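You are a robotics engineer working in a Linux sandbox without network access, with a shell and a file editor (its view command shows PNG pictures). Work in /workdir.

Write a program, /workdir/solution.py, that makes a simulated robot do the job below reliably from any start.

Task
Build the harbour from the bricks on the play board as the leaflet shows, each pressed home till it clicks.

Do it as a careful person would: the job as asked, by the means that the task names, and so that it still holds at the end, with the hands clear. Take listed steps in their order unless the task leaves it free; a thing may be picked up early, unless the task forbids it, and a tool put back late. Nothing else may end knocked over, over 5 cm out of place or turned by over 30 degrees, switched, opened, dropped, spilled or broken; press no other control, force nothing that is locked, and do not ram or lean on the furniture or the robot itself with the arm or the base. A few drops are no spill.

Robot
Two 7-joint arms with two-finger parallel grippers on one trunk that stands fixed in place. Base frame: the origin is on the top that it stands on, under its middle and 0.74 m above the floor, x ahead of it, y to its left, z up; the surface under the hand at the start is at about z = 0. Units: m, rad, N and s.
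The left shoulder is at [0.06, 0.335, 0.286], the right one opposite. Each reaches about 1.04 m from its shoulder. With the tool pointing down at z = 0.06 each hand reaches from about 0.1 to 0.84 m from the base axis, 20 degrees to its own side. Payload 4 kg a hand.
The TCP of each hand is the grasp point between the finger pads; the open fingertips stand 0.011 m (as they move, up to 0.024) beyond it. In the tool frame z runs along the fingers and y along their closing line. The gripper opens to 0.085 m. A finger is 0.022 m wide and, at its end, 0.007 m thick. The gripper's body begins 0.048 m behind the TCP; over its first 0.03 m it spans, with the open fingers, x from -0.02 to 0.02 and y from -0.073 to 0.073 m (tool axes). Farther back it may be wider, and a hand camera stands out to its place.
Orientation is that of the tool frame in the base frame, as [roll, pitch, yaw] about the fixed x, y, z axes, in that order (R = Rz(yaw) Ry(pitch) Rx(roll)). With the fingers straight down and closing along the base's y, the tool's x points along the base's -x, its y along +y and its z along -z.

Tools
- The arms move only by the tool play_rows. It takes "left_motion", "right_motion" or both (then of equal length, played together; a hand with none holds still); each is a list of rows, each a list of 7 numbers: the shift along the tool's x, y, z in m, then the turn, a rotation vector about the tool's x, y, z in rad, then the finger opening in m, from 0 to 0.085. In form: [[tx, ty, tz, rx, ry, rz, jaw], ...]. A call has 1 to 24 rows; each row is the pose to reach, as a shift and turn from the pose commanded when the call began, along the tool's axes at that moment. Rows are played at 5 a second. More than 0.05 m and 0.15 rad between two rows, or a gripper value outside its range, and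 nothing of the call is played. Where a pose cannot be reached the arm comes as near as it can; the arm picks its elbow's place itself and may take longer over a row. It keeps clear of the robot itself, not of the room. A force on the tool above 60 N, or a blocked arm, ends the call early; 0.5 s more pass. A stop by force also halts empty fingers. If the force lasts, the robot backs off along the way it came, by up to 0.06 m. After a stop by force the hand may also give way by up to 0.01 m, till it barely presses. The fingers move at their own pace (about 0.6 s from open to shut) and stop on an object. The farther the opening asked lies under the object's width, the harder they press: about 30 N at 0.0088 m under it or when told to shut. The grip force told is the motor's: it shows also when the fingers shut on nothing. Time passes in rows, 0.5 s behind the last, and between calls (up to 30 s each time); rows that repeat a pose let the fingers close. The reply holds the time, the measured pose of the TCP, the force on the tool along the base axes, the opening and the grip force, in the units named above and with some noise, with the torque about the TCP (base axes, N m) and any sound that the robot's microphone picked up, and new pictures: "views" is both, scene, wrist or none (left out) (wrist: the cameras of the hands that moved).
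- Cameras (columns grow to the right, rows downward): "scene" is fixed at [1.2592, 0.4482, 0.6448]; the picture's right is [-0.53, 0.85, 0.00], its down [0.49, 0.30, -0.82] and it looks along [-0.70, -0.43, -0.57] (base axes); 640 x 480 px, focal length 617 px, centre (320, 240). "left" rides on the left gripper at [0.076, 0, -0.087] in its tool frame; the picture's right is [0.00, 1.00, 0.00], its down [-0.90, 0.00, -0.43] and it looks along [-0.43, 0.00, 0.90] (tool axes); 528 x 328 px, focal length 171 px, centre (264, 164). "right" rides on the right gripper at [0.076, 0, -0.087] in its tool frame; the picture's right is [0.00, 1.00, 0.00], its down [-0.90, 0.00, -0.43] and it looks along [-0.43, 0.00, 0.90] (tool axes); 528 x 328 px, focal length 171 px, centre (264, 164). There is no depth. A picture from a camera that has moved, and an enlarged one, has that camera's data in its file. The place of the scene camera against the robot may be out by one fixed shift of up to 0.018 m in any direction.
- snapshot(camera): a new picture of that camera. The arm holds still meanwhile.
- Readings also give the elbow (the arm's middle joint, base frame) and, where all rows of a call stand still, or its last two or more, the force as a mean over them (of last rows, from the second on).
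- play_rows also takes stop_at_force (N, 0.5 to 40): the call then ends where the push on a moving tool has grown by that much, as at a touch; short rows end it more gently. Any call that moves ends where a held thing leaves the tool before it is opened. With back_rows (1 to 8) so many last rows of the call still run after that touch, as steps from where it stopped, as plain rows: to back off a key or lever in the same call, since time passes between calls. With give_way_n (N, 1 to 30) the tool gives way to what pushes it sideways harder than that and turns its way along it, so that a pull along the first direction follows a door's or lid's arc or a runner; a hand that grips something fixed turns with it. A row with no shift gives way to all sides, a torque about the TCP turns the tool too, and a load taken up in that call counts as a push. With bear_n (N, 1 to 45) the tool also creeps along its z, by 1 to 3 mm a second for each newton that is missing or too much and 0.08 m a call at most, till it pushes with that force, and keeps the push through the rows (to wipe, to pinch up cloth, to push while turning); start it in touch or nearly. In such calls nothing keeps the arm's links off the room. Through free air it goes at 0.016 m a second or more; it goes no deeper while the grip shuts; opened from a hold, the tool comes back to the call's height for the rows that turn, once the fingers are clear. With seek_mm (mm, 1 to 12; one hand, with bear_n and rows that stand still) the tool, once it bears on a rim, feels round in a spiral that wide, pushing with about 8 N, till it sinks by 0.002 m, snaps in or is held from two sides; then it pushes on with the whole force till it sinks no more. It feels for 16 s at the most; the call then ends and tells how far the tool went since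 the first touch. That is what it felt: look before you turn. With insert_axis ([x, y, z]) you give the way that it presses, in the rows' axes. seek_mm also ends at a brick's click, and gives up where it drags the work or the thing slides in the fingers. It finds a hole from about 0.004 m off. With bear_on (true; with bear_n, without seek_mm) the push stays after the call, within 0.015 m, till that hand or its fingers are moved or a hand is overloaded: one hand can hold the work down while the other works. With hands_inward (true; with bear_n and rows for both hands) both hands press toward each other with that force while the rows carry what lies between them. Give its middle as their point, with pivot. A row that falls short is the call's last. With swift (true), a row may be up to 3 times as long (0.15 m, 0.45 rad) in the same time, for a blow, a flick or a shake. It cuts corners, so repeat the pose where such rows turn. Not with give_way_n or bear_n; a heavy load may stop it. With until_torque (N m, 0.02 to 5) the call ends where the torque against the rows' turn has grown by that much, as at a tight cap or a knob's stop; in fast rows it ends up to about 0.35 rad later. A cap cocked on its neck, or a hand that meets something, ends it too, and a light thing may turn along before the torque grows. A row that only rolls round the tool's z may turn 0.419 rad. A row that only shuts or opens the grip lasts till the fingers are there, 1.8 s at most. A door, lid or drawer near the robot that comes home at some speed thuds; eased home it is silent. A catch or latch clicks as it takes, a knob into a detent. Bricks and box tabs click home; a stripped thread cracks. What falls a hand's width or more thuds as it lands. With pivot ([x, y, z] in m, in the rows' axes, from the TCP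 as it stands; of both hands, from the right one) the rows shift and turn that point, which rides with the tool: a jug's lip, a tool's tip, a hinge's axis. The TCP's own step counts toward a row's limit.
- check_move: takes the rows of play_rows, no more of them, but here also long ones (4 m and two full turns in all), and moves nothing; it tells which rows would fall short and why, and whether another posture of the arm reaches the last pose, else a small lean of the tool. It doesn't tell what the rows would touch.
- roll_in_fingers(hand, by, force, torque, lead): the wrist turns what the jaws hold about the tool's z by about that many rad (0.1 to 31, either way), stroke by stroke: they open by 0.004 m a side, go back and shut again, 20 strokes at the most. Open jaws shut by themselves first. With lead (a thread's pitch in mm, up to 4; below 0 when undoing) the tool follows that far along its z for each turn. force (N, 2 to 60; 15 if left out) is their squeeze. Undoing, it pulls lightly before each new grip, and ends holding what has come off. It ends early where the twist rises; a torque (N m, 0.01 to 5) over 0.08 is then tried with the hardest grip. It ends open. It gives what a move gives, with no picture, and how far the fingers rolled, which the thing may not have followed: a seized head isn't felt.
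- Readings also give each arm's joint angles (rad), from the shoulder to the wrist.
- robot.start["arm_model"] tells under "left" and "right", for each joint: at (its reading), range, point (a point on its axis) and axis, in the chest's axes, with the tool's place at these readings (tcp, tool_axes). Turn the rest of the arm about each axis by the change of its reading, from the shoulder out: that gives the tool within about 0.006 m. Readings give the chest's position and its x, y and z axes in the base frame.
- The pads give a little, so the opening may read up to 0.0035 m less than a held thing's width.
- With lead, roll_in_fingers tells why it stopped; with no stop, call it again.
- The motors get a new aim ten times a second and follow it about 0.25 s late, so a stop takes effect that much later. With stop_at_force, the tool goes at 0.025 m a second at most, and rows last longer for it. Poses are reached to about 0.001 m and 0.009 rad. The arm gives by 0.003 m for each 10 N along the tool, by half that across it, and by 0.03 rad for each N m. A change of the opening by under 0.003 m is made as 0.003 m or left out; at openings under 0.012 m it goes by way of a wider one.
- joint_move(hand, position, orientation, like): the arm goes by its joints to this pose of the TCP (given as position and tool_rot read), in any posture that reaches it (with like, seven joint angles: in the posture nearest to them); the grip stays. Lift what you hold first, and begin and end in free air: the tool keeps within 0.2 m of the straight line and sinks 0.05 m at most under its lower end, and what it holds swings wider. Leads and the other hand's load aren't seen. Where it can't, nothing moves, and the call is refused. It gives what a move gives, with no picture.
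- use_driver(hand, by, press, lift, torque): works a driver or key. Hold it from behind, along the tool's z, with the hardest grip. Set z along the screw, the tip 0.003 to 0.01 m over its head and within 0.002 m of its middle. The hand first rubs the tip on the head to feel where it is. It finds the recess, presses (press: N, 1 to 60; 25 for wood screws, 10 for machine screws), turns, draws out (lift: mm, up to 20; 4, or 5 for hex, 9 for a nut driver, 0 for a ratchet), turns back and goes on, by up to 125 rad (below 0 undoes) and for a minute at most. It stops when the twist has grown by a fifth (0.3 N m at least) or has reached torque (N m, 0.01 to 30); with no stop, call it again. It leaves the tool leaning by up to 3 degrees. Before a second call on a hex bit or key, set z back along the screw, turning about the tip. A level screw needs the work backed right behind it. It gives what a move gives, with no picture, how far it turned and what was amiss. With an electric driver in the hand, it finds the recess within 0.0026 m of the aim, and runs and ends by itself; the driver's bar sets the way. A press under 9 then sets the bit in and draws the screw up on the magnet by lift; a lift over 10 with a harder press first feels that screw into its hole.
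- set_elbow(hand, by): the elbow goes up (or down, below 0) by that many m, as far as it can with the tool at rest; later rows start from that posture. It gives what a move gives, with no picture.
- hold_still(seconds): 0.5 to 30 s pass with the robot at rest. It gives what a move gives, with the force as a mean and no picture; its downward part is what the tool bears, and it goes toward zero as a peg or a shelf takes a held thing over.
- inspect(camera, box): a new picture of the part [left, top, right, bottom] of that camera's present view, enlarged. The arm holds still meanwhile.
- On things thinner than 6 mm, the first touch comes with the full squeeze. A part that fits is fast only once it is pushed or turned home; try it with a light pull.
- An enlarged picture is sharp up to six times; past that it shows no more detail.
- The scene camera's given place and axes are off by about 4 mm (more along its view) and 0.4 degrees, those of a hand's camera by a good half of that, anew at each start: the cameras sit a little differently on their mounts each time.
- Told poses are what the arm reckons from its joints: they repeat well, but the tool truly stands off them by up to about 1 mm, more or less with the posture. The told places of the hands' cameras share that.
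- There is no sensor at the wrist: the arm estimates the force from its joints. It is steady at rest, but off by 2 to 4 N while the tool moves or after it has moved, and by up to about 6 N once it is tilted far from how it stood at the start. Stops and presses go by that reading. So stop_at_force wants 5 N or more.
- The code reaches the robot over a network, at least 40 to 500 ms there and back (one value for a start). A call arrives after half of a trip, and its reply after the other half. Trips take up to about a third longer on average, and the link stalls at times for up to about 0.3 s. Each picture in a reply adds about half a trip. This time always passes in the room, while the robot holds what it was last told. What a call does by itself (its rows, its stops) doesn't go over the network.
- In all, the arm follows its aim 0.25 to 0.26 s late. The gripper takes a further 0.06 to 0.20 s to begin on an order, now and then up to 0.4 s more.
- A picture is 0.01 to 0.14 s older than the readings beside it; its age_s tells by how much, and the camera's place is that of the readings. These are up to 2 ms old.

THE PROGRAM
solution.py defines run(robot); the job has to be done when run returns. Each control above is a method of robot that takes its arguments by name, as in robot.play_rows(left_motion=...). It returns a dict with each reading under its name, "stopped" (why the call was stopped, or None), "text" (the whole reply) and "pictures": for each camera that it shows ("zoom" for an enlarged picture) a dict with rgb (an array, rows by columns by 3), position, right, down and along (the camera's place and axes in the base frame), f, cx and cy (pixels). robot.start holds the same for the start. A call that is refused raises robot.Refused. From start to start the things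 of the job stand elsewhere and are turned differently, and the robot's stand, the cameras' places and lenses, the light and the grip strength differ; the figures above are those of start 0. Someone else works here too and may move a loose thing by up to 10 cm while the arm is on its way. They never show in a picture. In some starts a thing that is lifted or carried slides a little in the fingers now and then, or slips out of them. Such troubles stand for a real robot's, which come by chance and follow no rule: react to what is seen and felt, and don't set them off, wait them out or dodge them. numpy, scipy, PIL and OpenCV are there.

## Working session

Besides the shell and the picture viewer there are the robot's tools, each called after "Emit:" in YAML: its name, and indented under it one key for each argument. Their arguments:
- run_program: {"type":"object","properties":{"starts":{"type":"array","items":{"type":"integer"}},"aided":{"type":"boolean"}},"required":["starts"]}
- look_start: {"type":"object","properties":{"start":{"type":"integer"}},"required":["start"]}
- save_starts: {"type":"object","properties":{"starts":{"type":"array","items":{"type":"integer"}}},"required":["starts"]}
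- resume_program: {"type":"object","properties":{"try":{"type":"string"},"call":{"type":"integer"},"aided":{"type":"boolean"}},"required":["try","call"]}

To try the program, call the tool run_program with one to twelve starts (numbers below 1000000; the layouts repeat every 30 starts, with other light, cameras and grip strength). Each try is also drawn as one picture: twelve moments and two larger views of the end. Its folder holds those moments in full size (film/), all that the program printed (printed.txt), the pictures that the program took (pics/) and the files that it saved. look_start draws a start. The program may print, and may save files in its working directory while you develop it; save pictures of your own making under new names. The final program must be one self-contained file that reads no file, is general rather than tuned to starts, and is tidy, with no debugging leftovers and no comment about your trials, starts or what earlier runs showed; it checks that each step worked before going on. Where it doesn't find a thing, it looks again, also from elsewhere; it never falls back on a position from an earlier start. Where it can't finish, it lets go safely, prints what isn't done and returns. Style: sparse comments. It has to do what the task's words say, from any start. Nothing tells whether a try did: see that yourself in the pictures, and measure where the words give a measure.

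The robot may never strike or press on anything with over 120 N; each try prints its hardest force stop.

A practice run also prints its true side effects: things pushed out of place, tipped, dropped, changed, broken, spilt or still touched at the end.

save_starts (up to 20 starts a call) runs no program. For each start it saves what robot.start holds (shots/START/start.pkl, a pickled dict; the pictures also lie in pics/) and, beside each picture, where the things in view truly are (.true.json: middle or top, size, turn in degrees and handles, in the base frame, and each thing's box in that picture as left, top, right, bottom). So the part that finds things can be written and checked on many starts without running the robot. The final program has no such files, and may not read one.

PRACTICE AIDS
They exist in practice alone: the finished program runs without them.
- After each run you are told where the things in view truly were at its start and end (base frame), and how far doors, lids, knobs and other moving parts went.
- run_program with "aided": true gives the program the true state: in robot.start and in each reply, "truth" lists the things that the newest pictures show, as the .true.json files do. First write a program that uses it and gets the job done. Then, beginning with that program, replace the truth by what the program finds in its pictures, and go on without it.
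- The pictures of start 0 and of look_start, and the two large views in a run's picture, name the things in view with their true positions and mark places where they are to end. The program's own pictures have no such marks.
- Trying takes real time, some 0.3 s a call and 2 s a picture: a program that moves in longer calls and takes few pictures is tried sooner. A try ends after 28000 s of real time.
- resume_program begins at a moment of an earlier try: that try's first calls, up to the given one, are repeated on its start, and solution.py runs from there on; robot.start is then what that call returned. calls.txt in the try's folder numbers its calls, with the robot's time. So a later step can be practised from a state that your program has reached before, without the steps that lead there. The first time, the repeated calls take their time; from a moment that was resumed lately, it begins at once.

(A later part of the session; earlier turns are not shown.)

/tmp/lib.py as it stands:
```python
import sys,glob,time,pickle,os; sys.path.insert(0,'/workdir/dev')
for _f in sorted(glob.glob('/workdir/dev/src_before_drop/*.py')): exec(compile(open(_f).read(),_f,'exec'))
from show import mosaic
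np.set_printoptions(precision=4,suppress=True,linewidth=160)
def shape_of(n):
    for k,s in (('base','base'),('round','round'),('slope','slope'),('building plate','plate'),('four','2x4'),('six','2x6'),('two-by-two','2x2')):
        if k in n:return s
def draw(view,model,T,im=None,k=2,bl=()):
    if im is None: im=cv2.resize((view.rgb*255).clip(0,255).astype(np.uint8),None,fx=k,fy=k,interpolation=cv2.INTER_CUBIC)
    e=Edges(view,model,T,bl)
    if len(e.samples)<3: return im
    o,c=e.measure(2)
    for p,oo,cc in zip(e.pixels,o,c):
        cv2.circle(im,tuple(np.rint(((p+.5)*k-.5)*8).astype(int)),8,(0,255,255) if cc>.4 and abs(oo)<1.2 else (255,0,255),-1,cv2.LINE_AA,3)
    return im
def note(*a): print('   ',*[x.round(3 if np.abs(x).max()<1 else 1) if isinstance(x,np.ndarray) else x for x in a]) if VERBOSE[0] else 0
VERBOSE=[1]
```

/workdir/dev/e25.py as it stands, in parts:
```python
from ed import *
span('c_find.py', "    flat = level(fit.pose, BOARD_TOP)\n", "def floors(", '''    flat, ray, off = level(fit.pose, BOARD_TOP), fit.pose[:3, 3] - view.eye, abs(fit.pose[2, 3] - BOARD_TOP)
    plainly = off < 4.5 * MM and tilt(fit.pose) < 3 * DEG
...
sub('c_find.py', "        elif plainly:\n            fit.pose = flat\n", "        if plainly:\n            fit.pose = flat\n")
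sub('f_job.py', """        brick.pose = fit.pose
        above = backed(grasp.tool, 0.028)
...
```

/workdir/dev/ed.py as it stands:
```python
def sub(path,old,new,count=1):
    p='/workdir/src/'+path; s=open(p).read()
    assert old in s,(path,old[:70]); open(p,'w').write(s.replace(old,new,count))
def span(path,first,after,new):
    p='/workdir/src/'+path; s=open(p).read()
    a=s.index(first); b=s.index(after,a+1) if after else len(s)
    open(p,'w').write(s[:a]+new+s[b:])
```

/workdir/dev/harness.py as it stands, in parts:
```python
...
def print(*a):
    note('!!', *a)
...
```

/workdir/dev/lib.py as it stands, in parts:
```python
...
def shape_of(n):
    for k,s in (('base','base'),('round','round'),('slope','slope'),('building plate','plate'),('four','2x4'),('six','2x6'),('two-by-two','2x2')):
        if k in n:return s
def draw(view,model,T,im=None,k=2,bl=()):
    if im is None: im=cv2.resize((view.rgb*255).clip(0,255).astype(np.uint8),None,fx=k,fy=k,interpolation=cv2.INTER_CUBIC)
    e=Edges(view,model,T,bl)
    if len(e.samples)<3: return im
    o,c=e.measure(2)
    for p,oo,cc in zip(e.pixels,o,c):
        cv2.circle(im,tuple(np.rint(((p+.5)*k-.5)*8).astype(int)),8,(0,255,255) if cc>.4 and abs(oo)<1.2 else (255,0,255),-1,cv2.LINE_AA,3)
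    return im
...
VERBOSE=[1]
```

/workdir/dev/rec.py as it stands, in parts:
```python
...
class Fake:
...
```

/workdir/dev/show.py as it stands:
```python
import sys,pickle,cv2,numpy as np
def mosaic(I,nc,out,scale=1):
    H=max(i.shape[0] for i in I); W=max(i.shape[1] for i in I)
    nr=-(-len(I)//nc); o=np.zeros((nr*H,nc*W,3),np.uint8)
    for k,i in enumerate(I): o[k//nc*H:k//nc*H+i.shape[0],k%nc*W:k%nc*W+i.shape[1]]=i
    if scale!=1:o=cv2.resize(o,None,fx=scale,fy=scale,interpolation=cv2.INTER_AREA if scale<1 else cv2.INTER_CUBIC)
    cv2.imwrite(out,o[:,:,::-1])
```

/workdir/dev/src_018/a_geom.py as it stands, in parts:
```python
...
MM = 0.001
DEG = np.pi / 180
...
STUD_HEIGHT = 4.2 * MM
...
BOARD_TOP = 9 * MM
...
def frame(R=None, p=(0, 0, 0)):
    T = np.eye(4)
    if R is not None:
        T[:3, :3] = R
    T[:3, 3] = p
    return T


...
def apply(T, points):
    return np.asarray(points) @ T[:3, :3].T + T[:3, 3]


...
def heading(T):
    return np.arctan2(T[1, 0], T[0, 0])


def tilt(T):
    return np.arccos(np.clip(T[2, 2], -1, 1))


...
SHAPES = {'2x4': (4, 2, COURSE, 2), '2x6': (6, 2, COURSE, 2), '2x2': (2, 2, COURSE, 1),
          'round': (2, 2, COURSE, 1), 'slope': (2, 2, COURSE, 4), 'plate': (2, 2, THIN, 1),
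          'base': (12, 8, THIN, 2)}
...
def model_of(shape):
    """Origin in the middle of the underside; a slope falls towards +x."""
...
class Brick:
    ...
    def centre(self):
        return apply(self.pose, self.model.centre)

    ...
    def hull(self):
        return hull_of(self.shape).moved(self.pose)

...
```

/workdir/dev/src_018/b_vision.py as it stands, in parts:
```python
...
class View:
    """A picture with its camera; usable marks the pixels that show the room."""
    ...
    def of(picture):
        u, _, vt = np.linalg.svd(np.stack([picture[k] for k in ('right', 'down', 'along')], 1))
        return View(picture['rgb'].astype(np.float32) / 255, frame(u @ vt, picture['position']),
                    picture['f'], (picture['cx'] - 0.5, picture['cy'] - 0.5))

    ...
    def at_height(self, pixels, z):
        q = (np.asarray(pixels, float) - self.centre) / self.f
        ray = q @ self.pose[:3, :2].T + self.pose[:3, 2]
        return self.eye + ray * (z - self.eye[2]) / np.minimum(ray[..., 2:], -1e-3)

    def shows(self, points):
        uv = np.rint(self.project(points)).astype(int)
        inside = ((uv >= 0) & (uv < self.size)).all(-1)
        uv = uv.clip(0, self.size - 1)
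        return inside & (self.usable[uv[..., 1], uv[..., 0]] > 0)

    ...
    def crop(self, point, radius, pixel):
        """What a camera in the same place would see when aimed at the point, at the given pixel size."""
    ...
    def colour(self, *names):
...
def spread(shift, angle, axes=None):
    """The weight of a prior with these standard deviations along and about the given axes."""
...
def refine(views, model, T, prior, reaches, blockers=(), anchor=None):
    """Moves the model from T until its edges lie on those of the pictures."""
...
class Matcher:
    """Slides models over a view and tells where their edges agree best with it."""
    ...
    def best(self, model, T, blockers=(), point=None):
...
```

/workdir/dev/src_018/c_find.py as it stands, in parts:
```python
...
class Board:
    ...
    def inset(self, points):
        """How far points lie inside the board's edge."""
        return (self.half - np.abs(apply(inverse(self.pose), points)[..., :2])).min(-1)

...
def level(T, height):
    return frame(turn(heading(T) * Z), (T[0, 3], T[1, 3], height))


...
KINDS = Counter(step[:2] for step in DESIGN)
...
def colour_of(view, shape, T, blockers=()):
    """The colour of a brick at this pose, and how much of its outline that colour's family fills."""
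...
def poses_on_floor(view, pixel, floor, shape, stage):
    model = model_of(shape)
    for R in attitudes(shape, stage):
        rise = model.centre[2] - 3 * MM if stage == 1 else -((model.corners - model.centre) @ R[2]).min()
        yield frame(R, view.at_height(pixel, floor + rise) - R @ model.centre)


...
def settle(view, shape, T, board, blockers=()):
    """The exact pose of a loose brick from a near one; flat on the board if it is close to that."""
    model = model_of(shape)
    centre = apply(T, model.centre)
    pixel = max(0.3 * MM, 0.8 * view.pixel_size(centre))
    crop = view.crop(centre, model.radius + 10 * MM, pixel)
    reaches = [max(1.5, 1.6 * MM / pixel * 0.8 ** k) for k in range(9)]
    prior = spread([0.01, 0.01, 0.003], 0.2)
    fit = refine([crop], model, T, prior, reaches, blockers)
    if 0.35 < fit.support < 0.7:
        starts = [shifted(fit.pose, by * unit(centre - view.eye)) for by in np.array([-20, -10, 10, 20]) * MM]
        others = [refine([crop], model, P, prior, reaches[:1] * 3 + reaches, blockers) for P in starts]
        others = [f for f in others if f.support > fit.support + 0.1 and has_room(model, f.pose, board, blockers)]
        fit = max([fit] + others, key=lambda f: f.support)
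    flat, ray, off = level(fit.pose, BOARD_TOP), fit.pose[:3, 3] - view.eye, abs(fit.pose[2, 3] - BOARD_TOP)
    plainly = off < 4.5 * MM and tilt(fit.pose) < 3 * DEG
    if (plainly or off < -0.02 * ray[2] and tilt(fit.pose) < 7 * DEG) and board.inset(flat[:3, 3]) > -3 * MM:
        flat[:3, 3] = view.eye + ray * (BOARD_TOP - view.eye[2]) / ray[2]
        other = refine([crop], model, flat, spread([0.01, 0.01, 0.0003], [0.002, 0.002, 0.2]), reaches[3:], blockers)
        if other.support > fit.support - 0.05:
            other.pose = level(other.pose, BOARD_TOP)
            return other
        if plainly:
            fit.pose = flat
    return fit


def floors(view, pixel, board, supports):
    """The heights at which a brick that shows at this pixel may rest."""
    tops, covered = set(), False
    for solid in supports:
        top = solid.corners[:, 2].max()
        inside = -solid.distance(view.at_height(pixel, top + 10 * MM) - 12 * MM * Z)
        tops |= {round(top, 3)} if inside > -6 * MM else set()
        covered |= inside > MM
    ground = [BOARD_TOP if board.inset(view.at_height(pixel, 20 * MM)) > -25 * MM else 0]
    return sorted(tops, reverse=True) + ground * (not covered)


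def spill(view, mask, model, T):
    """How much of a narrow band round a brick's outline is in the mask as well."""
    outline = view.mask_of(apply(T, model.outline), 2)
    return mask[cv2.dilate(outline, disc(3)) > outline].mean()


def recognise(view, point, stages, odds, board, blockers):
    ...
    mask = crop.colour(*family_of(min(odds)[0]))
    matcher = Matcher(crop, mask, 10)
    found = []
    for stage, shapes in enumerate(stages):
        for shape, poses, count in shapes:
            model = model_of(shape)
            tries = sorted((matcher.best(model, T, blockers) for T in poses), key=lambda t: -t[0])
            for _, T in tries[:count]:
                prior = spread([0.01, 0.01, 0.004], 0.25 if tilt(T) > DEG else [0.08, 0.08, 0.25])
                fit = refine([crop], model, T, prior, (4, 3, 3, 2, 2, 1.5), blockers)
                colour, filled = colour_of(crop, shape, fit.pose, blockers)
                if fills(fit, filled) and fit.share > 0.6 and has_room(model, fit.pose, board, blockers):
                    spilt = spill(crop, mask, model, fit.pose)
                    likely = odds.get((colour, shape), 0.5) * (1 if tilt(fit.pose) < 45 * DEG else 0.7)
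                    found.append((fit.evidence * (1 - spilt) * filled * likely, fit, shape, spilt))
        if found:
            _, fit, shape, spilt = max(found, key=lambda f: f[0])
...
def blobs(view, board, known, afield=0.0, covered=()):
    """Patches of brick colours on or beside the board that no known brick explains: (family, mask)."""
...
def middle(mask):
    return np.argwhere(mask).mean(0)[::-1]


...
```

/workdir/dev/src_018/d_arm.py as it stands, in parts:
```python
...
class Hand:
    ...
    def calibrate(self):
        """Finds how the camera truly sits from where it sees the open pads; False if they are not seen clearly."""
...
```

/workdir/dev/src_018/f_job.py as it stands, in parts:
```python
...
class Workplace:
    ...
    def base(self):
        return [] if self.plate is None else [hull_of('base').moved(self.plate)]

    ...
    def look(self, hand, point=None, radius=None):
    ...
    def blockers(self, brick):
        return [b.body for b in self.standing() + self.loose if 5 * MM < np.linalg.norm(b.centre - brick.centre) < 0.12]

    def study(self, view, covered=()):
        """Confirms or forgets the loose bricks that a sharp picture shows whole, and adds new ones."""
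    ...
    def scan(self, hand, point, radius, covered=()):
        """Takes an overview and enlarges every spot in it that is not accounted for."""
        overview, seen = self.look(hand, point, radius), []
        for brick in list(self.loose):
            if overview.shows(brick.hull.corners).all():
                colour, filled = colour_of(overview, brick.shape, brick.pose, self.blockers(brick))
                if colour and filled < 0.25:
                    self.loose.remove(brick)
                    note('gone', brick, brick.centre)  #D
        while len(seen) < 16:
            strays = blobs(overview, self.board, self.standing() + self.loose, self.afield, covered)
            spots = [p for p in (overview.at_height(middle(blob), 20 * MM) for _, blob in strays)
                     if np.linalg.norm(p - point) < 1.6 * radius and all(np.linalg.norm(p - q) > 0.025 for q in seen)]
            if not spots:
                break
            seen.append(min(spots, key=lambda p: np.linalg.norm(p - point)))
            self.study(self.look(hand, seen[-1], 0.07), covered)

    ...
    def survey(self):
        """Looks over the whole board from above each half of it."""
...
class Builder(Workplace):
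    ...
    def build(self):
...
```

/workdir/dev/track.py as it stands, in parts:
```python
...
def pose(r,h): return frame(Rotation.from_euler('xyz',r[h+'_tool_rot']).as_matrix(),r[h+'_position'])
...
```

View /workdir/runs/018_start55/film.png

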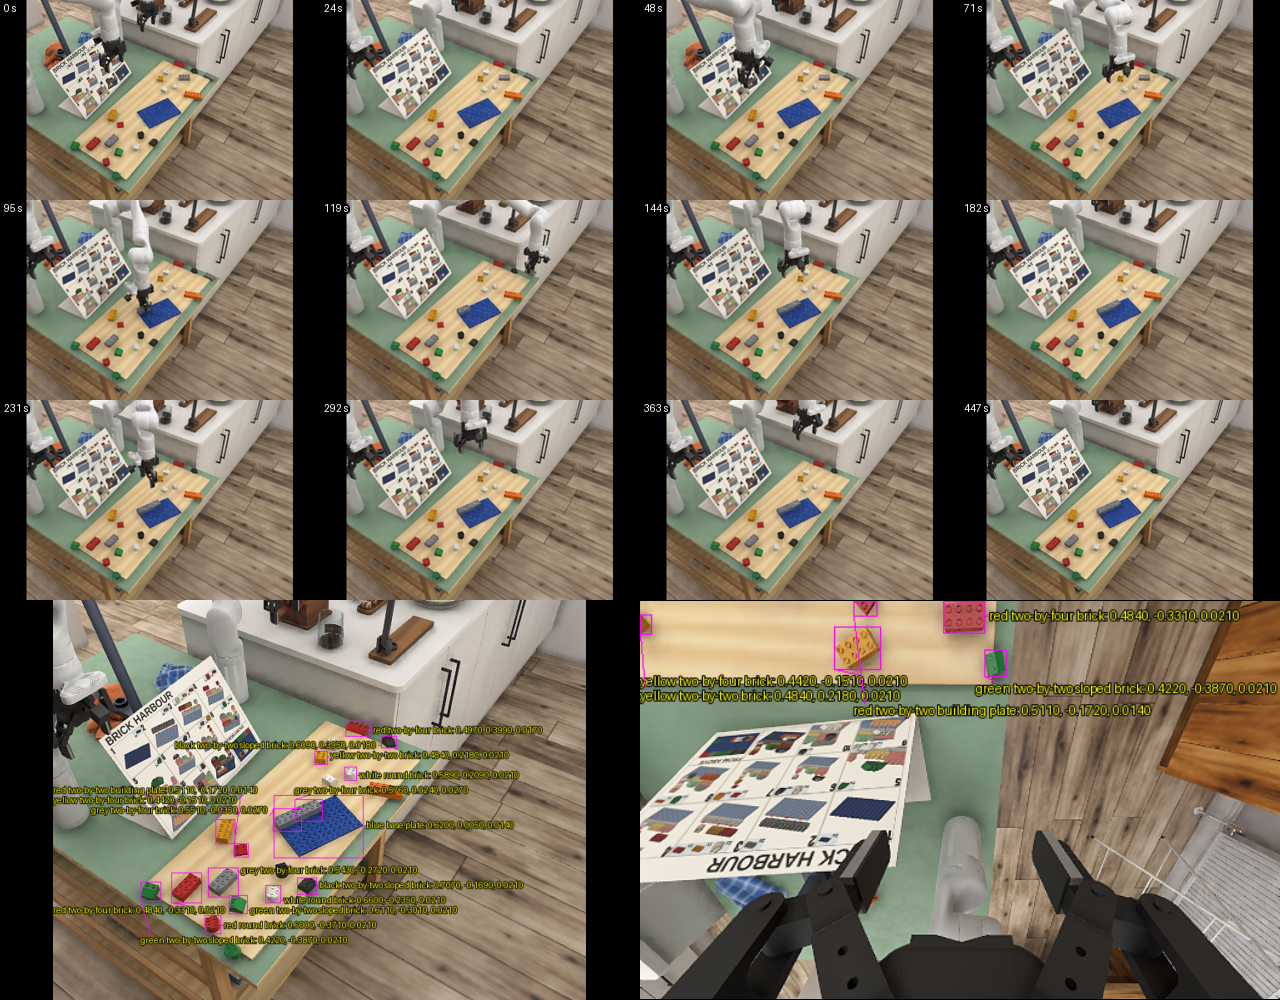

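```bash
cd /workdir; cat dev/replay.py; cat dev/lib.py | head -60; cat dev/pm.py; head -24 runs/017_start55/log.txt | cut -c1-170; ls runs/018_start55/pics | head -30
```

```text
# replays a run with the source it was made with (runs/X/solution.py if there) and calls hooks
from lib import *
from rec import *
def replay(run,upto=10**9):
    VERBOSE[0]=0
    r=Fake(run,upto); b=Builder(r)
    try: b.build()
    except End as e: print(run,e)
    return b
import sys,glob,time,pickle,os; sys.path.insert(0,'/workdir/dev')
for _f in sorted(glob.glob(os.environ.get('SRC','/workdir/src')+'/*.py')): exec(compile(open(_f).read(),_f,'exec'))
from show import mosaic
np.set_printoptions(precision=4,suppress=True,linewidth=160)
def shape_of(n):
    for k,s in (('base','base'),('round','round'),('slope','slope'),('building plate','plate'),('four','2x4'),('six','2x6'),('two-by-two','2x2')):
        if k in n:return s
def draw(view,model,T,im=None,k=2,bl=()):
    if im is None: im=cv2.resize((view.rgb*255).clip(0,255).astype(np.uint8),None,fx=k,fy=k,interpolation=cv2.INTER_CUBIC)
    e=Edges(view,model,T,bl)
    if len(e.samples)<3: return im
    o,c=e.measure(2)
    for p,oo,cc in zip(e.pixels,o,c):
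        cv2.circle(im,tuple(np.rint(((p+.5)*k-.5)*8).astype(int)),8,(0,255,255) if cc>.4 and abs(oo)<1.2 else (255,0,255),-1,cv2.LINE_AA,3)
    return im
def note(*a): print('   ',*[x.round(3 if np.abs(x).max()<1 else 1) if isinstance(x,np.ndarray) else x for x in a]) if VERBOSE[0] else 0
VERBOSE=[1]
import sys; sys.path.insert(0,'/workdir/dev')
from rec import *
from show import mosaic
I=[]; L={}
for n in sys.argv[1:]:
    if not n.isdigit(): run=n; M=load(run)[2]; continue
    for (i,c),f in M.items():
        if i==int(n): im=cv2.resize(rgb(f),(528,328)); cv2.putText(im,f'{run} {n}',(3,14),0,.5,(255,0,255),1); I.append(im)
mosaic(I,min(3,len(I)),'/workdir/v/a.png')
[1 0] calibrated left 0.94 [ 2.9 -0.3 -3.2] [ 1.3  1.  -1.4]
[2 0] calibrated right 0.94 [-0.2 -0.5 -1.2] [ 1.9  0.2 -1.5]
[16 35] found ['red plate [ 0.514 -0.172  0.012] t0 s0.81']
[17 35]    seen 3 0.02 white 2x2 t9 s0.69 h0.91 f1.00 p0.23 [ 0.543 -0.259  0.007]
[17 35]    seen 3 0.02 white 2x2 t7 s0.66 h0.90 f1.00 p0.23 [ 0.542 -0.289  0.006]
[17 35] found ['grey 2x4 [ 0.544 -0.273  0.017] t7 s0.72']
[18 35] found ['white round [ 0.664 -0.236  0.019] t5 s0.84', 'black round [ 0.639 -0.17   0.019] t0 s0.70']
[19 35] found ['red round [ 0.603 -0.372  0.019] t0 s0.85', 'green slope [ 0.614 -0.302  0.019] t0 s0.87']
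[20 35] found ['yellow 2x4 [ 0.445 -0.151  0.019] t0 s0.90']
[21 35] found ['red 2x4 [ 0.486 -0.332  0.019] t0 s0.88']
[22 35] doubt black round [ 0.639 -0.17   0.019] 0.62 black 0.97
[22 35]    seen 3 0.02 black round t0 s0.64 h0.43 f0.97 p0.00 [ 0.639 -0.17   0.009]
[22 35] found ['black slope [ 0.71  -0.169  0.019] t0 s0.76', 'black round [ 0.639 -0.17   0.019] t0 s0.62']
[23 35] found ['green slope [ 0.425 -0.387  0.019] t0 s0.86']
[24 35] found ['green round [ 0.68  -0.396  0.014] t22 s0.80']
[29 58] found ['white slope [0.555 0.158 0.019] t0 s0.84', 'white round [0.589 0.21  0.019] t0 s0.88']
[30 58] found ['yellow 2x2 [0.484 0.219 0.019] t0 s0.87', 'white 2x2 [0.479 0.288 0.019] t0 s0.87']
[31 58] found ['grey 2x4 [0.592 0.306 0.019] t0 s0.87', 'black slope [0.609 0.396 0.013] t18 s0.77']
[32 58] found ['orange 2x6 [0.706 0.206 0.019] t0 s0.86']
[33 58] found ['red 2x4 [0.497 0.399 0.014] t16 s0.83']
[34 58] found ['grey 2x4 [0.706 0.404 0.009] t0 s0.84']
[37 69] review 0.8 [-0.3  3.6 -1. ] [ 1.3 -0.9  0.9]
[37 69] covered 0
[38 69] site [0. 0. 0.] 34.4
000_left.json
000_left.png
000_right.json
000_right.png
000_scene.json
000_scene.png
001_zoom.json
001_zoom.png
002_zoom.json
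002_zoom.png
003_scene.json
003_scene.png
013_left.json
013_left.png
017_right.json
017_right.png
019_zoom.json
019_zoom.png
020_zoom.json
020_zoom.png
021_zoom.json
021_zoom.png
023_zoom.json
023_zoom.png
025_zoom.json
025_zoom.png
026_zoom.json
026_zoom.png
027_zoom.json
027_zoom.png
```

```bash
cd /workdir; cat dev/t_find.py; cat dev/t_odd.py; cat dev/t_right.py | head -40
```

```text
from lib import *
from collections import Counter
def calib(v,T):
    m=pad_marks(); M=Matcher(v,np.zeros_like(v.usable),28)
    T0=max((M.best(m,shifted(T,v.pose[:3,2]*d)) for d in np.arange(-9,9.1,.6)*MM),key=lambda h:h[0])[1]
    b=refine([v],m,T0,spread(.01,0.003),(3,2,2,1.5,1.5,1.5),anchor=T)
    return inverse(b.pose)@T,b.support
def one(f):
    VERBOSE[0]=len(sys.argv)==2
    D=pickle.load(open(f,'rb')); t0=time.time(); out=[]
    rough=board_in_scene(View.of(D['start']['pictures']['scene']))
    C={};G={};V=[]
    for p in D['pics']:
        T=frame(p['pose'][1],p['pose'][0]); v=View.of(p['pic']); h=p['hand']
        if p['tag']=='pads': C[h],s=calib(v,T); G[h]=np.ones(3); continue
        v=View(v.rgb,T@C[h]@inverse(T)@v.pose,v.f,v.centre)
        v.hide([s.moved(T) for s in fingers(round(p['open']/MM))+[PALM]])
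        G[h]=v.balance(rough.mask(v),G[h]); V.append((p['tag'],v))
    W=[v for t,v in V if t=='wide']
    board=board_in_views(W,rough)
    P=plate_by_colour(W[0],board.pose[:3,3],0); sup=[hull_of('base').moved(P)]
    out.append(f"")
    B=[];I=[]
    for t,v in V:
        if t=='tile':
            N=new_bricks(v,board,B,sup); B+=N
            for b in N:
                cr=v.crop(b.centre,b.model.radius+.012,.5*MM); im=cv2.resize(draw(cr,b.model,b.pose),(180,180)); cv2.putText(im,f'{b} {b.support:.2f}',(2,12),0,.45,(0,0,255),1); I.append(im)
    have=Counter((b.colour,b.shape) for b in B); want=Counter(d[:2] for d in DESIGN)
    E=[]
    for t in D['truth'][1:]:
        b=min(B,key=lambda b:np.linalg.norm(b.centre-t['centre'])); d=(b.centre+STUD_HEIGHT/2*b.pose[:3,2]-t['centre'])*1000
        dy=wrap((heading(b.pose)-t['yaw']*DEG)*4/SHAPES[b.shape][3])*SHAPES[b.shape][3]/4/DEG
        if np.linalg.norm(d)>25: continue
        if np.linalg.norm(d)>5.5 or abs(dy)>5 or abs(tilt(b.pose)/DEG-t['tilt'])>5: out.append(f"\n   OFF {t['name']} {b} {d.round(1)} yaw {dy:.0f} tilt {tilt(b.pose)/DEG:.0f}/{t['tilt']} s {b.support:.2f}")
        else: E.append(d)
    for t,v in V:
        if t=='half':
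            S=[v.at_height(middle(m),.02) for _,m,*_r in blobs(v,board,[])]
            for b in B:
                if v.shows(b.centre) and min(np.linalg.norm(b.centre-p) for p in S)>.03: out.append(f'[unseen {b}]')
            out.append(f'rest {len(blobs(v,board,B))}')
    mosaic(I,10,'v/f_'+f.split('start')[1].split('/')[0]+'.png')
    return f"{f[5:16]} {time.time()-t0:.0f}s missing {dict(want-have)} extra {dict(have-want)} minsup {min(b.support for b in B):.2f} err {np.mean(E,0).round(1)} {np.std(E,0).round(1)} "+' '.join(out)
if __name__=='__main__':
    from multiprocessing import Pool
    cv2.setNumThreads(1)
    F=sorted(glob.glob('runs/00[78]_*/data.pkl'))
    if len(sys.argv)>1: F=[f for f in F if f.split('start')[1].split('/')[0] in sys.argv[1:]]
    with Pool(2) as p:
        for r in p.imap(one,F): print(r,flush=True)
from lib import *
VERBOSE[0]=len(sys.argv)>1
C=pickle.load(open('dev/odd.pkl','rb'))
def setup(c):
    v=View(c['rgb'].astype(np.float32),c['pose'],c['f'],c['c'],c['usable'])
    board=Board(np.eye(3)); board.pose,board.half=c['board']
    model=harbour(tuple(S[:c['nb']]))
    t=np.array(c['truth']['centre'])
    P=c['plate']
    if np.linalg.norm((t-P[:3,3])[:2])<.13:
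        f=fit_plate(v,model,P,np.array([*t[:2],BOARD_TOP+THIN]))
        if f.support>.45 and apart(f.pose,P)<.006: P=f.pose
    standing=[s.moved(P) for s in S[:c['nb']]]
    loose=[Brick(*l) for l in c['loose']]
    rest=KINDS-Counter((b.colour,b.shape) for b in standing+loose)-Counter([c['kind']])
    loose+=[Brick(*k,frame(None,(0,0,3.))) for k in rest.elements()]
    return v,board,standing,loose,[hull_of('base').moved(P)]+[b.hull for b in standing],t,P
S=seats()
def one(i):
    c=C[i]; v,board,standing,loose,sup,t,P=setup(c); t0=time.time()
    cov=covered_studs(v,harbour(tuple(S[:c['nb']])),P) if np.linalg.norm((t-P[:3,3])[:2])<.11 else ()
    N=new_bricks(v,board,standing+loose,sup,0,cov)
    ray=unit(t-v.eye)
    N=[b for b in N if np.linalg.norm(np.cross(b.centre-t,ray))<.02]
    cr=v.crop(t,.055,.5*MM); im=cv2.resize((cr.rgb*255).clip(0,255).astype(np.uint8),None,fx=2,fy=2)
    if not N: res='none'; txt=''
    else:
        b=min(N,key=lambda b:np.linalg.norm(np.cross(b.centre-t,ray))); d=b.centre+STUD_HEIGHT/2*b.pose[:3,2]-t
        dt=tilt(b.pose)/DEG-c['truth']['tilt']
        res='kind' if (b.colour,b.shape)!=c['kind'] else 'pose' if abs(dt)>10 or np.linalg.norm(np.cross(d,ray))>6*MM else 'depth' if abs(d@ray)>7*MM else 'ok'
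        txt=f'{b} s{b.support:.2f} d{d@ray/MM:.0f} dt{dt:.0f}'; im=draw(cr,b.model,b.pose)
    im=cv2.resize(im,(200,200) if len(sys.argv)==1 else (380,380),interpolation=cv2.INTER_AREA); cv2.putText(im,f'{i} {res}',(2,12),0,.45,(0,0,255),1); cv2.putText(im,txt,(2,195),0,.36,(0,0,255),1)
    return i,res,f"{i} {c['tag']} {' '.join(c['kind'])} t{c['truth']['tilt']:.0f} z{t[2]*1000:.0f} -> {res} {txt} ({time.time()-t0:.0f}s)",im,time.time()-t0
if __name__=='__main__':
    from multiprocessing import Pool
    from collections import Counter
    cv2.setNumThreads(1)
    I=[int(a) for a in sys.argv[1:]] or range(len(C))
    with Pool(1+(len(sys.argv)==1)) as p: R=p.map(one,I,1)
    for r in R:
        if r[1]!='ok' or len(I)<20: print(r[2])
    print(Counter(r[1] for r in R),'mean time',np.mean([r[4] for r in R]))
    bad=[r[3] for r in R if r[1]!='ok' or len(I)<20]
    if bad: mosaic(bad[:54],9 if len(sys.argv)==1 else 4,'v/a.png')
from t_plan import *
def one(k):
    r=R(); r.start=pickle.load(open(f'shots/{k}/start.pkl','rb')); VERBOSE[0]=0
    rng=np.random.default_rng(k); out=[]
    for idx,shape in ((0,'2x4'),(5,'round'),(8,'slope'),(13,'2x2'),(14,'plate'),(15,'2x6')):
        for face in lying_faces(shape):
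            s=Sim(r); s.ev=[]; s.rows=s.takes=0
            s.board=Board(np.eye(3)); s.board.pose,s.board.half=L[k]['board']; s.plate=L[k]['plate']
            s.choose_rests()
            for h in s.hands: s.put(h,h.rest)
            s.surveyed=s.plate_known=True; s.last_seen=np.zeros(3)
            while s.site is None: s.prepare_plate()
            s.built=s.seats[:idx]; s.link.snapped=idx; seat=s.seats[idx]; m=model_of(shape)
            while True:
                p=s.plate[:3,3]+np.r_[rng.uniform(-1,1,2)*.2,0]; p[2]=BOARD_TOP
                b=Brick(seat.colour,shape,resting(m,turn(rng.uniform(0,7)*Z)@facing_down(face),p))
                if s.board.inset(p)>.02 and s.base()[0].distance(p+3*MM*Z)>m.radius*.8: break
            s.loose=[b]; s.ev=[]; t0=time.time()
            try:
                for _ in range(14):
                    s.advance()
                    if len(s.built)>idx: break
                res=s.takes if len(s.built)>idx else 'LOOP'
            except Mishap as e: res='X '+str(e)[-12:]
            out.append(f'{shape}{"".join("xyz"[i] if v>0 else "XYZ"[i] for i,v in enumerate(face) if abs(v)>.1)}:{res}'+(f'({time.time()-t0:.0f}s)' if time.time()-t0>15 else '')+(str(p.round(2)) if isinstance(res,str) else ''))
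    return f'{k} '+' '.join(out)
if __name__=='__main__':
    from multiprocessing import Pool
    with Pool(2) as p:
        for o in p.imap(one,[int(a) for a in sys.argv[1:]]): print(o,flush=True)
```

```bash
cd /workdir; export OMP_NUM_THREADS=1; cat dev/rec.py; python3 dev/pm.py 018_start55 17 18 22
```

```text
import glob,pickle,cv2
def load(run):
    if not run.startswith('runs/'): run='runs/'+run
    st,C=pickle.load(open(run+'/calls.pkl','rb'))
    F=sorted((f for f in glob.glob(run+'/pics/*.png') if not f.split('/')[-1].startswith('000_')),key=lambda f:int(f.split('/')[-1].split('_')[0]))
    M={}
    for i,(n,k,r) in enumerate(C,1):
        P=r.get('pictures') or {}
        mine,F=F[:len(P)],F[len(P):]
        for name in P: M[i,name]=next(f for f in mine if f.endswith(name+'.png'))
    return st,C,M
def rgb(f): return cv2.imread(f)[:,:,::-1].copy()
class End(Exception): pass
class Fake:
    class Refused(Exception): pass
    def __init__(s,run,upto=10**9): s.start,s.C,s.M=load(run); s.i=0; s.upto=upto
    def __getattr__(s,name):
        def call(**k):
            if s.i>=min(s.upto,len(s.C)): raise End('end')
            n,kk,r=s.C[s.i]
            if n!=name or set(x for x in kk if 'motion' in x)!=set(x for x in k if 'motion' in x): raise End(f'diverged at {s.i+1}: {name} vs {n}')
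            s.i+=1
            if 'refused' in r: raise s.Refused(r['refused'])
            r=dict(r)
            if r.get('pictures'): r['pictures']={c:{**p,'rgb':rgb(s.M[s.i,c])} for c,p in r['pictures'].items()}
            return r
        return call
```

View /workdir/v/a.png

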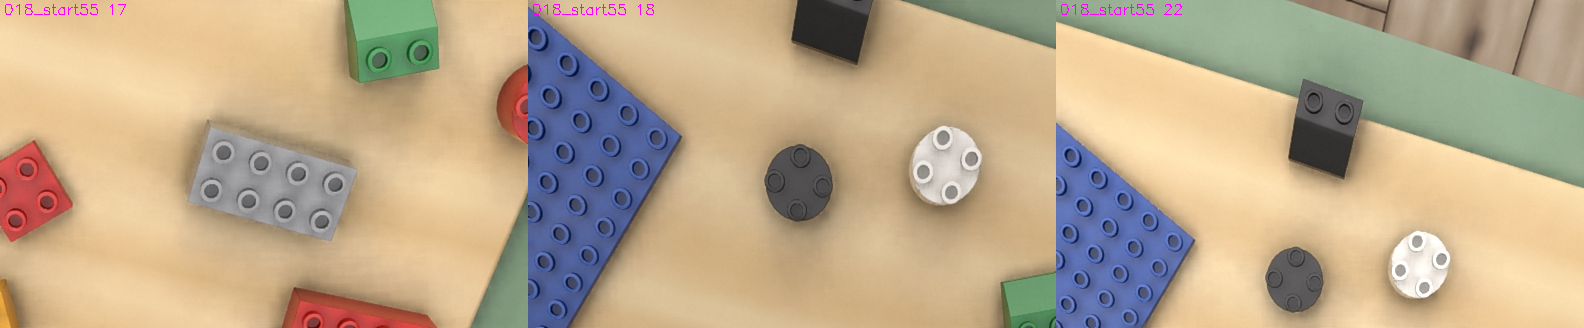

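```bash
cd /workdir; export OMP_NUM_THREADS=1; cat > dev/x_grey.py <<'EOF'
from lib import *
from rec import *
VERBOSE[0]=0
r=Fake('018_start55',17); b=Builder(r)
keep={}
_nb=new_bricks
def new_bricks(view,board,known,supports,afield=0.,covered=()):
    keep.update(view=view,board=board,known=list(known),supports=supports); return _nb(view,board,known,supports,afield,covered)
try: b.build()
except End as e: print(e)
v,board,known,sup=keep['view'],keep['board'],keep['known'],keep['supports']
VERBOSE[0]=1
for fam,blob in blobs(v,board,known):
    print(fam,blob.sum(),v.at_height(middle(blob),.02))
    if 'grey' not in fam: continue
    seed=middle(blob); crop=v.crop(v.at_height(seed,BOARD_TOP+11*MM),68*MM,.8*MM); mask=crop.colour(*fam); M=Matcher(crop,mask,10)
    I=[cv2.cvtColor(mask*255,cv2.COLOR_GRAY2RGB)]
    I=[cv2.resize(I[0],None,fx=2,fy=2)]
    for shape in ('2x4','2x2'):
        model=model_of(shape)
        tries=sorted((M.best(model,T) for T in poses_on_floor(v,seed,BOARD_TOP,shape,0)),key=lambda t:-t[0])
        for s,T in tries[:4]:
            fit=refine([crop],model,T,spread([.01,.01,.004],[.08,.08,.25]),(4,3,3,2,2,1.5))
            f2=settle(v,shape,fit.pose,board)
            print(shape,round(s,3),heading(T)/DEG,T[:3,3],'->',round(fit.support,2),heading(fit.pose)/DEG,tilt(fit.pose)/DEG,fit.pose[:3,3],colour_of(crop,shape,fit.pose),spill(crop,mask,model,fit.pose),'settle',f2.support,tilt(f2.pose)/DEG)
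            I.append(draw(crop,model,fit.pose))
    mosaic(I,5,'v/a.png')
EOF
python3 dev/x_grey.py
```

```text
endTraceback (most recent call last):
  File "/workdir/dev/x_grey.py", line 11, in <module>
    v,board,known,sup=keep['view'],keep['board'],keep['known'],keep['supports']
                      ~~~~^^^^^^^^
KeyError: 'view'
```

View /workdir/v/a.png

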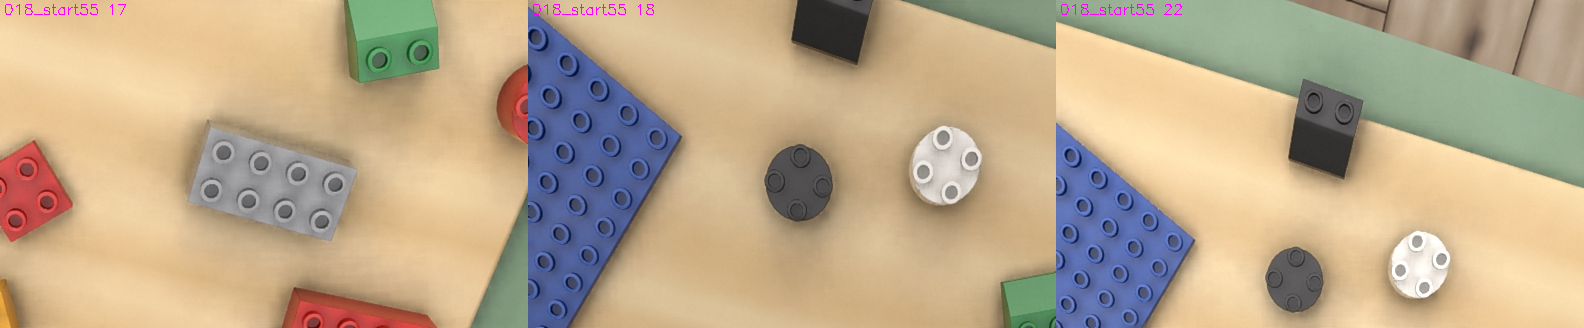

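```bash
cd /workdir; export OMP_NUM_THREADS=1; sed -i 's/^try: b.build()/import lib; lib.new_bricks=new_bricks\ntry: b.build()/' dev/x_grey.py; python3 dev/x_grey.py
```

```text
end
('red', 'orange') 3939 [ 0.4982 -0.3242  0.02  ]
('red', 'orange') 1791 [ 0.6003 -0.3605  0.02  ]
('green',) 5886 [ 0.6127 -0.303   0.02  ]
('black', 'grey', 'white') 11976 [ 0.5448 -0.274   0.02  ]
2x4 0.344 90.0 [ 0.545  -0.2733  0.0087] -> 0.72 89.34568592470195 7.4329413796105 [ 0.543  -0.2752  0.006 ] ('grey', np.float64(0.9968384445147013)) 0.0 settle 0.7184946002107903 8.601927126055102
2x4 0.158 82.5 [ 0.546  -0.2738  0.0087] -> 0.72 89.33834084671263 7.439475607715147 [ 0.5429 -0.2752  0.006 ] ('grey', np.float64(0.9968384445147013)) 0.0 settle 0.7184387147468533 8.58481424917053
2x4 0.088 97.5 [ 0.5458 -0.273   0.0085] -> 0.7 88.8491518139971 0.9340733491119035 [ 0.5463 -0.2727  0.0099] ('grey', np.float64(0.9226277372262773)) 0.0 settle 0.798024460820245 0.0
2x4 0.017 75.0 [ 0.5435 -0.2737  0.0091] -> 0.23 78.83462356873967 0.8587603958022662 [ 0.5438 -0.2737  0.0094] ('grey', np.float64(0.8906483417986256)) 0.05357142857142857 settle 0.22775743164260612 1.2074182697257333e-06
2x2 0.117 0.0 [ 0.545  -0.2733  0.0087] -> 0.57 -1.3981298845559238 5.701818811524175 [ 0.5433 -0.2734  0.0076] ('white', np.float64(1.0)) 0.44482758620689655 settle 0.5876836754256535 6.795119416338227
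2x2 0.006 75.0 [ 0.547  -0.2718  0.0081] -> 0.26 74.59029079366127 1.241414027432786 [ 0.5475 -0.2711  0.0078] ('white', np.float64(0.9077973819009676)) 0.5197255574614065 settle 0.24036337356885903 0.0
2x2 -0.0 14.999999999999998 [ 0.5468 -0.2711  0.008 ] -> 0.26 13.772865502790294 0.17971715055987583 [ 0.5474 -0.2708  0.008 ] ('white', np.float64(0.9081515499425947)) 0.49491525423728816 settle 0.24913636612950013 0.0
2x2 -0.026 45.0 [ 0.5371 -0.2689  0.0093] -> 0.22 43.30336751698164 0.1499802981812224 [ 0.5378 -0.2689  0.0095] ('white', np.float64(0.821034282393957)) 0.5476603119584056 settle 0.1935184115483509 0.0
```

```bash
cd /workdir; export OMP_NUM_THREADS=1; ls -d runs/*/calls.pkl | cut -d/ -f2 | tr '\n' ' '; cat > dev/t_survey.py <<'EOF'
# every enlarged survey picture of the recorded runs, read on its own: which bricks are found, how well
from lib import *
from rec import *
import lib
def one(run):
    VERBOSE[0]=0
    r=Fake(run); b=Builder(r); views=[]
    truth=[t for t in r.start.get('truth') or []]
    def scan(hand,point,radius,covered=()):
        b.look(hand,point,radius)
        while r.C[r.i][0] in('inspect','snapshot'):
            name,k,_=r.C[r.i]; pic=next(iter(getattr(r,name)(**k)['pictures'].values()))
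            hand.picture=lambda *a,pic=pic:(lambda v:View(v.rgb,hand.pose@hand.correction@hand.mount,v.f,v.centre))(View.of(pic))
            views.append((r.i,b.look(hand))); del hand.picture
    b.scan=scan
    try:
        for h in b.hands: h.calibrate()
        b.survey()
    except (End,Mishap) as e: return f'{run} {e}',[]
    t0=time.time(); out=[]; S=[]; sup=b.base()
    for i,v in views:
        b.study(v)
    have=Counter(k.kind for k in b.loose)
    for i,v in views:
        for k in new_bricks(v,b.board,[],sup):
            m=min(b.loose,key=lambda o:np.linalg.norm(o.centre-k.centre))
            t=min(truth,key=lambda t:np.linalg.norm(k.centre-t['centre'])) if truth else None
            S.append(k.support)
            if t and np.linalg.norm(k.centre-t['centre'])<.025:
                d=(k.centre+STUD_HEIGHT/2*k.pose[:3,2]-t['centre'])/MM
                if (t['name'].split()[0],shape_of(t['name']))!=k.kind or np.linalg.norm(d)>7 or abs(tilt(k.pose)/DEG-t['tilt'])>6:
                    out.append(f"\n    [{i}] {k} s{k.support:.2f} t{tilt(k.pose)/DEG:.0f} vs {t['name']} t{t['tilt']} {d.round(1)}")
            elif m.kind!=k.kind or np.linalg.norm(m.centre-k.centre)>.008: out.append(f"\n    [{i}] {k} s{k.support:.2f} {k.centre.round(3)} vs {m}")
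    return f"{run} {time.time()-t0:.0f}s n{len(S)} mean {np.mean(S):.3f} missing {dict(KINDS-have)} extra {dict(have-KINDS)}"+''.join(out),S
if __name__=='__main__':
    from multiprocessing import Pool
    cv2.setNumThreads(1)
    F=sorted(f[5:-10] for a in sys.argv[1:] for f in glob.glob(f'runs/{a}/calls.pkl')); A=[]
    with Pool(2) as p:
        for r,S in p.imap(one,F): print(r,flush=True); A+=S
    print(len(A),np.mean(A),np.mean(np.array(A)<.7))
EOF
SRC=/workdir/dev/src_018 timeout 570 python3 dev/t_survey.py '013_*' '017_*' '018_*'
```

```text
010_start0 010_start12 010_start26 011_start0 011_start12 011_start26 012_start1 012_start11 012_start12 012_start16 012_start2 012_start20 012_start24 012_start27 012_start3 012_start4 012_start5 012_start8 013_start0 013_start10 013_start13 013_start14 013_start15 013_start16 013_start17 013_start26 013_start3 013_start6 013_start7 013_start9 014_start10 014_start18 014_start19 014_start21 014_start22 014_start23 015_start18 015_start19 015_start21 015_start22 015_start23 015_start25 015_start28 015_start29 016_start23 017_start31 017_start32 017_start41 017_start48 017_start49 017_start50 017_start51 017_start52 017_start53 017_start55 017_start58 017_start59 018_start10 018_start33 018_start34 018_start35 018_start36 018_start55 013_start0 25s n23 mean 0.827 missing {} extra {}
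013_start10 diverged at 3: snapshot vs play_rows
013_start13 17s n21 mean 0.852 missing {} extra {}
013_start14 73s n28 mean 0.794 missing {} extra {}
013_start15 18s n25 mean 0.867 missing {} extra {}
013_start16 40s n30 mean 0.833 missing {('green', 'round'): 1} extra {}
    [16] yellow 2x4 s0.69 t6 vs yellow two-by-four brick t0 [ 0.3  2.4 -1.6]
013_start17 27s n26 mean 0.862 missing {} extra {}
013_start26 22s n25 mean 0.806 missing {} extra {}
013_start3 67s n38 mean 0.787 missing {} extra {}
    [31] yellow 2x2 s0.85 t6 vs yellow two-by-two brick t0 [-2.2  0.1 -1. ]
013_start6 33s n27 mean 0.820 missing {('red', 'plate'): 1} extra {}
013_start7 25s n26 mean 0.834 missing {} extra {}
013_start9 22s n26 mean 0.818 missing {} extra {}
017_start31 36s n26 mean 0.802 missing {} extra {}
017_start32 69s n27 mean 0.770 missing {} extra {}
017_start41 24s n24 mean 0.810 missing {} extra {}
017_start48 29s n25 mean 0.857 missing {} extra {}
017_start49 13s n20 mean 0.855 missing {('orange', '2x6'): 1} extra {}
017_start50 43s n24 mean 0.863 missing {('green', 'slope'): 1} extra {}
017_start51 40s n29 mean 0.788 missing {} extra {('white', '2x2'): 1}
    [17] green slope s0.59 t8 vs green two-by-two sloped brick t0 [-1.6  2.2  5.6]
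    [21] green slope s0.59 t8 vs green two-by-two sloped brick t0 [-1.6  2.1  5.5]
017_start52 32s n26 mean 0.794 missing {} extra {}
    [18] grey 2x4 s0.76 t6 vs grey two-by-four brick t0 [-0.6 -0.7 -1. ]
017_start53 109s n30 mean 0.743 missing {('grey', '2x4'): 1, ('black', 'round'): 1} extra {}
    [18] yellow 2x4 s0.63 t6 vs yellow two-by-four brick t0 [-0.1 -1.1 -2.6]
    [21] yellow 2x4 s0.64 t6 vs yellow two-by-four brick t0 [-0.2 -1.3 -3. ]
017_start55 40s n23 mean 0.825 missing {} extra {}
    [17] grey 2x4 s0.72 t7 vs grey two-by-four brick t0 [ 1.  -0.7 -1.9]
017_start58 19s n24 mean 0.859 missing {} extra {}
017_start59 11s n23 mean 0.802 missing {} extra {}
018_start10 24s n25 mean 0.837 missing {} extra {}
018_start33 64s n35 mean 0.826 missing {} extra {}
018_start34 60s n30 mean 0.820 missing {} extra {}
018_start35 17s n22 mean 0.864 missing {} extra {}
018_start36 44s n28 mean 0.831 missing {('red', 'plate'): 1} extra {}
```

```bash
cd /workdir/dev; export OMP_NUM_THREADS=1; cat > e26.py <<'EOF'
from ed import *
span('c_find.py', "    flat, ray, off = level(", "def floors(", '''    height = SHAPES[shape][2]
    ray = apply(fit.pose, height * Z) - view.eye
    off = BOARD_TOP + height - view.eye[2] - ray[2]
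    flat = level(frame(fit.pose[:3, :3], view.eye + ray * (1 + off / ray[2])), BOARD_TOP)
    if abs(off) < max(4.5 * MM, -0.02 * ray[2]) and tilt(fit.pose) < 11 * DEG and board.inset(flat[:3, 3]) > -3 * MM:
        other = refine([crop], model, flat, spread([0.01, 0.01, 0.0003], [0.002, 0.002, 0.2]), reaches[3:], blockers)
        if other.support > fit.support - 0.05:
            other.pose = level(other.pose, BOARD_TOP)
            return other
        if abs(off) < 4.5 * MM and tilt(fit.pose) < 3 * DEG:
            fit.pose = flat
    return fit


''')
sub('c_find.py', "0.25 if tilt(T) > DEG else [0.08, 0.08, 0.25])", "0.25 if tilt(T) > DEG else [0.015, 0.015, 0.25])")
sub('f_job.py', """        overview, seen = self.look(hand, point, radius), []
        for brick in list(self.loose):
            if overview.shows(brick.hull.corners).all():
                colour, filled = colour_of(overview, brick.shape, brick.pose, self.blockers(brick))
                if colour and filled < 0.25:
""", """        overview, seen = self.look(hand, point, radius), []
        surplus = Counter(brick.kind for brick in self.built + self.loose) - KINDS
        for brick in list(self.loose):
            if overview.shows(brick.hull.corners).all():
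                colour, filled = colour_of(overview, brick.shape, brick.pose, self.blockers(brick))
                misread = brick.kind in surplus and np.linalg.norm(brick.centre - point) < radius
                if misread or colour and filled < 0.25:
""")
EOF
python3 e26.py; cd ..; (timeout 1500 python3 dev/t_survey.py '013_*' '017_*' '018_*' > v/surv_new.txt 2>&1 &) ; sleep 570; cat v/surv_new.txt
```

```text
013_start0 23s n23 mean 0.827 missing {} extra {}
013_start10 diverged at 3: snapshot vs play_rows
013_start13 16s n21 mean 0.852 missing {} extra {}
013_start14 64s n28 mean 0.794 missing {} extra {}
013_start15 17s n25 mean 0.866 missing {} extra {}
013_start16 29s n30 mean 0.840 missing {('green', 'round'): 1} extra {}
013_start17 22s n26 mean 0.862 missing {} extra {}
013_start26 21s n25 mean 0.807 missing {} extra {}
013_start3 73s n38 mean 0.786 missing {} extra {}
013_start6 31s n27 mean 0.819 missing {('red', 'plate'): 1} extra {}
013_start7 22s n26 mean 0.836 missing {} extra {}
013_start9 22s n26 mean 0.818 missing {} extra {}
017_start31 36s n26 mean 0.805 missing {} extra {}
017_start32 73s n27 mean 0.772 missing {} extra {}
017_start41 25s n24 mean 0.811 missing {} extra {}
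017_start48 30s n25 mean 0.857 missing {} extra {}
017_start49 13s n20 mean 0.855 missing {('orange', '2x6'): 1} extra {}
017_start50 42s n24 mean 0.866 missing {('green', 'slope'): 1} extra {}
017_start51 37s n29 mean 0.793 missing {} extra {('white', '2x2'): 1}
    [17] green slope s0.59 t8 vs green two-by-two sloped brick t0 [-1.6  2.2  5.6]
    [21] green slope s0.59 t8 vs green two-by-two sloped brick t0 [-1.6  2.1  5.5]
017_start52 32s n26 mean 0.799 missing {} extra {}
017_start53 99s n30 mean 0.756 missing {('grey', '2x4'): 1, ('black', 'round'): 1} extra {}
017_start55 32s n23 mean 0.833 missing {} extra {}
017_start58 19s n24 mean 0.862 missing {} extra {}
017_start59 12s n23 mean 0.810 missing {} extra {}
018_start10 25s n25 mean 0.841 missing {} extra {}
018_start33 66s n35 mean 0.826 missing {} extra {}
018_start34 57s n30 mean 0.824 missing {} extra {}
018_start35 16s n22 mean 0.862 missing {} extra {}
018_start36 40s n28 mean 0.830 missing {('red', 'plate'): 1} extra {}
018_start55 29s n23 mean 0.833 missing {} extra {}
759 0.8235633958860107 0.04479578392621871
```

```bash
cd /workdir; export OMP_NUM_THREADS=1; (timeout 1500 sh -c 'python3 dev/t_odd.py > v/odd_new.txt 2>&1; python3 dev/t_find.py > v/find_new.txt 2>&1' &); for p in "017_start53 grey" "017_start53 black.round" "017_start49 orange" "017_start50 green.slope" "018_start36 red.plate" "013_start16 green.round" "017_start51 white.2x2"; do set -- $p; echo "== $p"; grep -E "(found|doubt|gone|seen).*$2" runs/$1/log.txt | cut -c1-170 | head -8; done
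```

```text
== 017_start53 grey
[30 57] found ['grey 2x4 [0.478 0.25  0.019] t0 s0.73', 'white 2x2 [0.494 0.31  0.019] t0 s0.71']
[36 57]    seen 3 0.02 grey 2x4 t12 s0.73 h0.62 f0.94 p0.28 [0.705 0.396 0.006]
[36 57]    seen 3 0.02 grey 2x4 t12 s0.73 h0.62 f0.94 p0.28 [0.705 0.396 0.005]
[36 57] found ['grey 2x4 [0.705 0.398 0.015] t12 s0.73']
[161 358] found ['grey 2x4 [ 0.629 -0.368  0.019] t0 s0.86', 'black round [ 0.545 -0.394  0.011] t19 s0.77']
== 017_start53 black.round
[152 338]    seen 3 0.011 black round t77 s0.46 h0.00 f0.67 p0.54 [ 0.767 -0.164  0.014]
[161 358]    seen 3 0.02 black round t19 s0.77 h0.75 f1.00 p0.25 [ 0.545 -0.391  0.002]
[161 358]    seen 3 0.02 black round t19 s0.77 h0.75 f1.00 p0.25 [ 0.545 -0.391  0.002]
[161 358] found ['grey 2x4 [ 0.629 -0.368  0.019] t0 s0.86', 'black round [ 0.545 -0.394  0.011] t19 s0.77']
[570 953] doubt black round [ 0.545 -0.397  0.017] 0.48 black 0.99
[570 953] found ['black round [ 0.545 -0.397  0.017] t24 s0.48']
== 017_start49 orange
[425 685] found ['orange 2x6 [0.702 0.117 0.019] t0 s0.88']
== 017_start50 green.slope
[14 21] found ['yellow 2x4 [0.455 0.17  0.019] t0 s0.92', 'green slope [0.551 0.309 0.019] t0 s0.80', 'green round [0.486 0.243 0.019] t0 s0.86']
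[262 315] found ['green slope [0.743 0.181 0.015] t20 s0.82']
== 018_start36 red.plate
[405 499] found ['red plate [0.765 0.202 0.007] t16 s0.81']
== 013_start16 green.round
[19 21]    seen green round t100 s0.50 h0.00 f0.74 p0.00 [0.611 0.045 0.026]
[20 21]    seen green round t82 s0.64 h0.00 f0.73 p0.00 [0.62  0.058 0.024]
[20 21] found ['green round [0.615 0.05  0.026] t82 s0.64', 'black round [0.693 0.091 0.019] t0 s0.75']
[120 173] gone green round [0.615 0.05  0.026]
[235 318] found ['green round [0.742 0.165 0.019] t0 s0.85']
== 017_start51 white.2x2
[17 26]    seen 3 0.02 white 2x2 t79 s0.58 h0.00 f0.82 p0.00 [ 0.629 -0.381  0.023]
[17 26] found ['green slope [ 0.661 -0.393  0.015] t26 s0.80', 'green slope [ 0.597 -0.4    0.015] t8 s0.59', 'black round [ 0.605 -0.346  0.019] t0 s0.78', 'white 2x2 [ 
[21 26] doubt white 2x2 [ 0.629 -0.39   0.025] 0.58 white 0.78
[21 26]    seen 3 0.02 white 2x2 t79 s0.57 h0.00 f0.78 p0.00 [ 0.629 -0.381  0.024]
[21 26] found ['white 2x2 [ 0.629 -0.39   0.025] t79 s0.58']
[29 50] found ['white 2x2 [0.492 0.285 0.019] t0 s0.85']
[236 380] doubt white 2x2 [ 0.628 -0.39   0.025] 0.09 white 0.37
```

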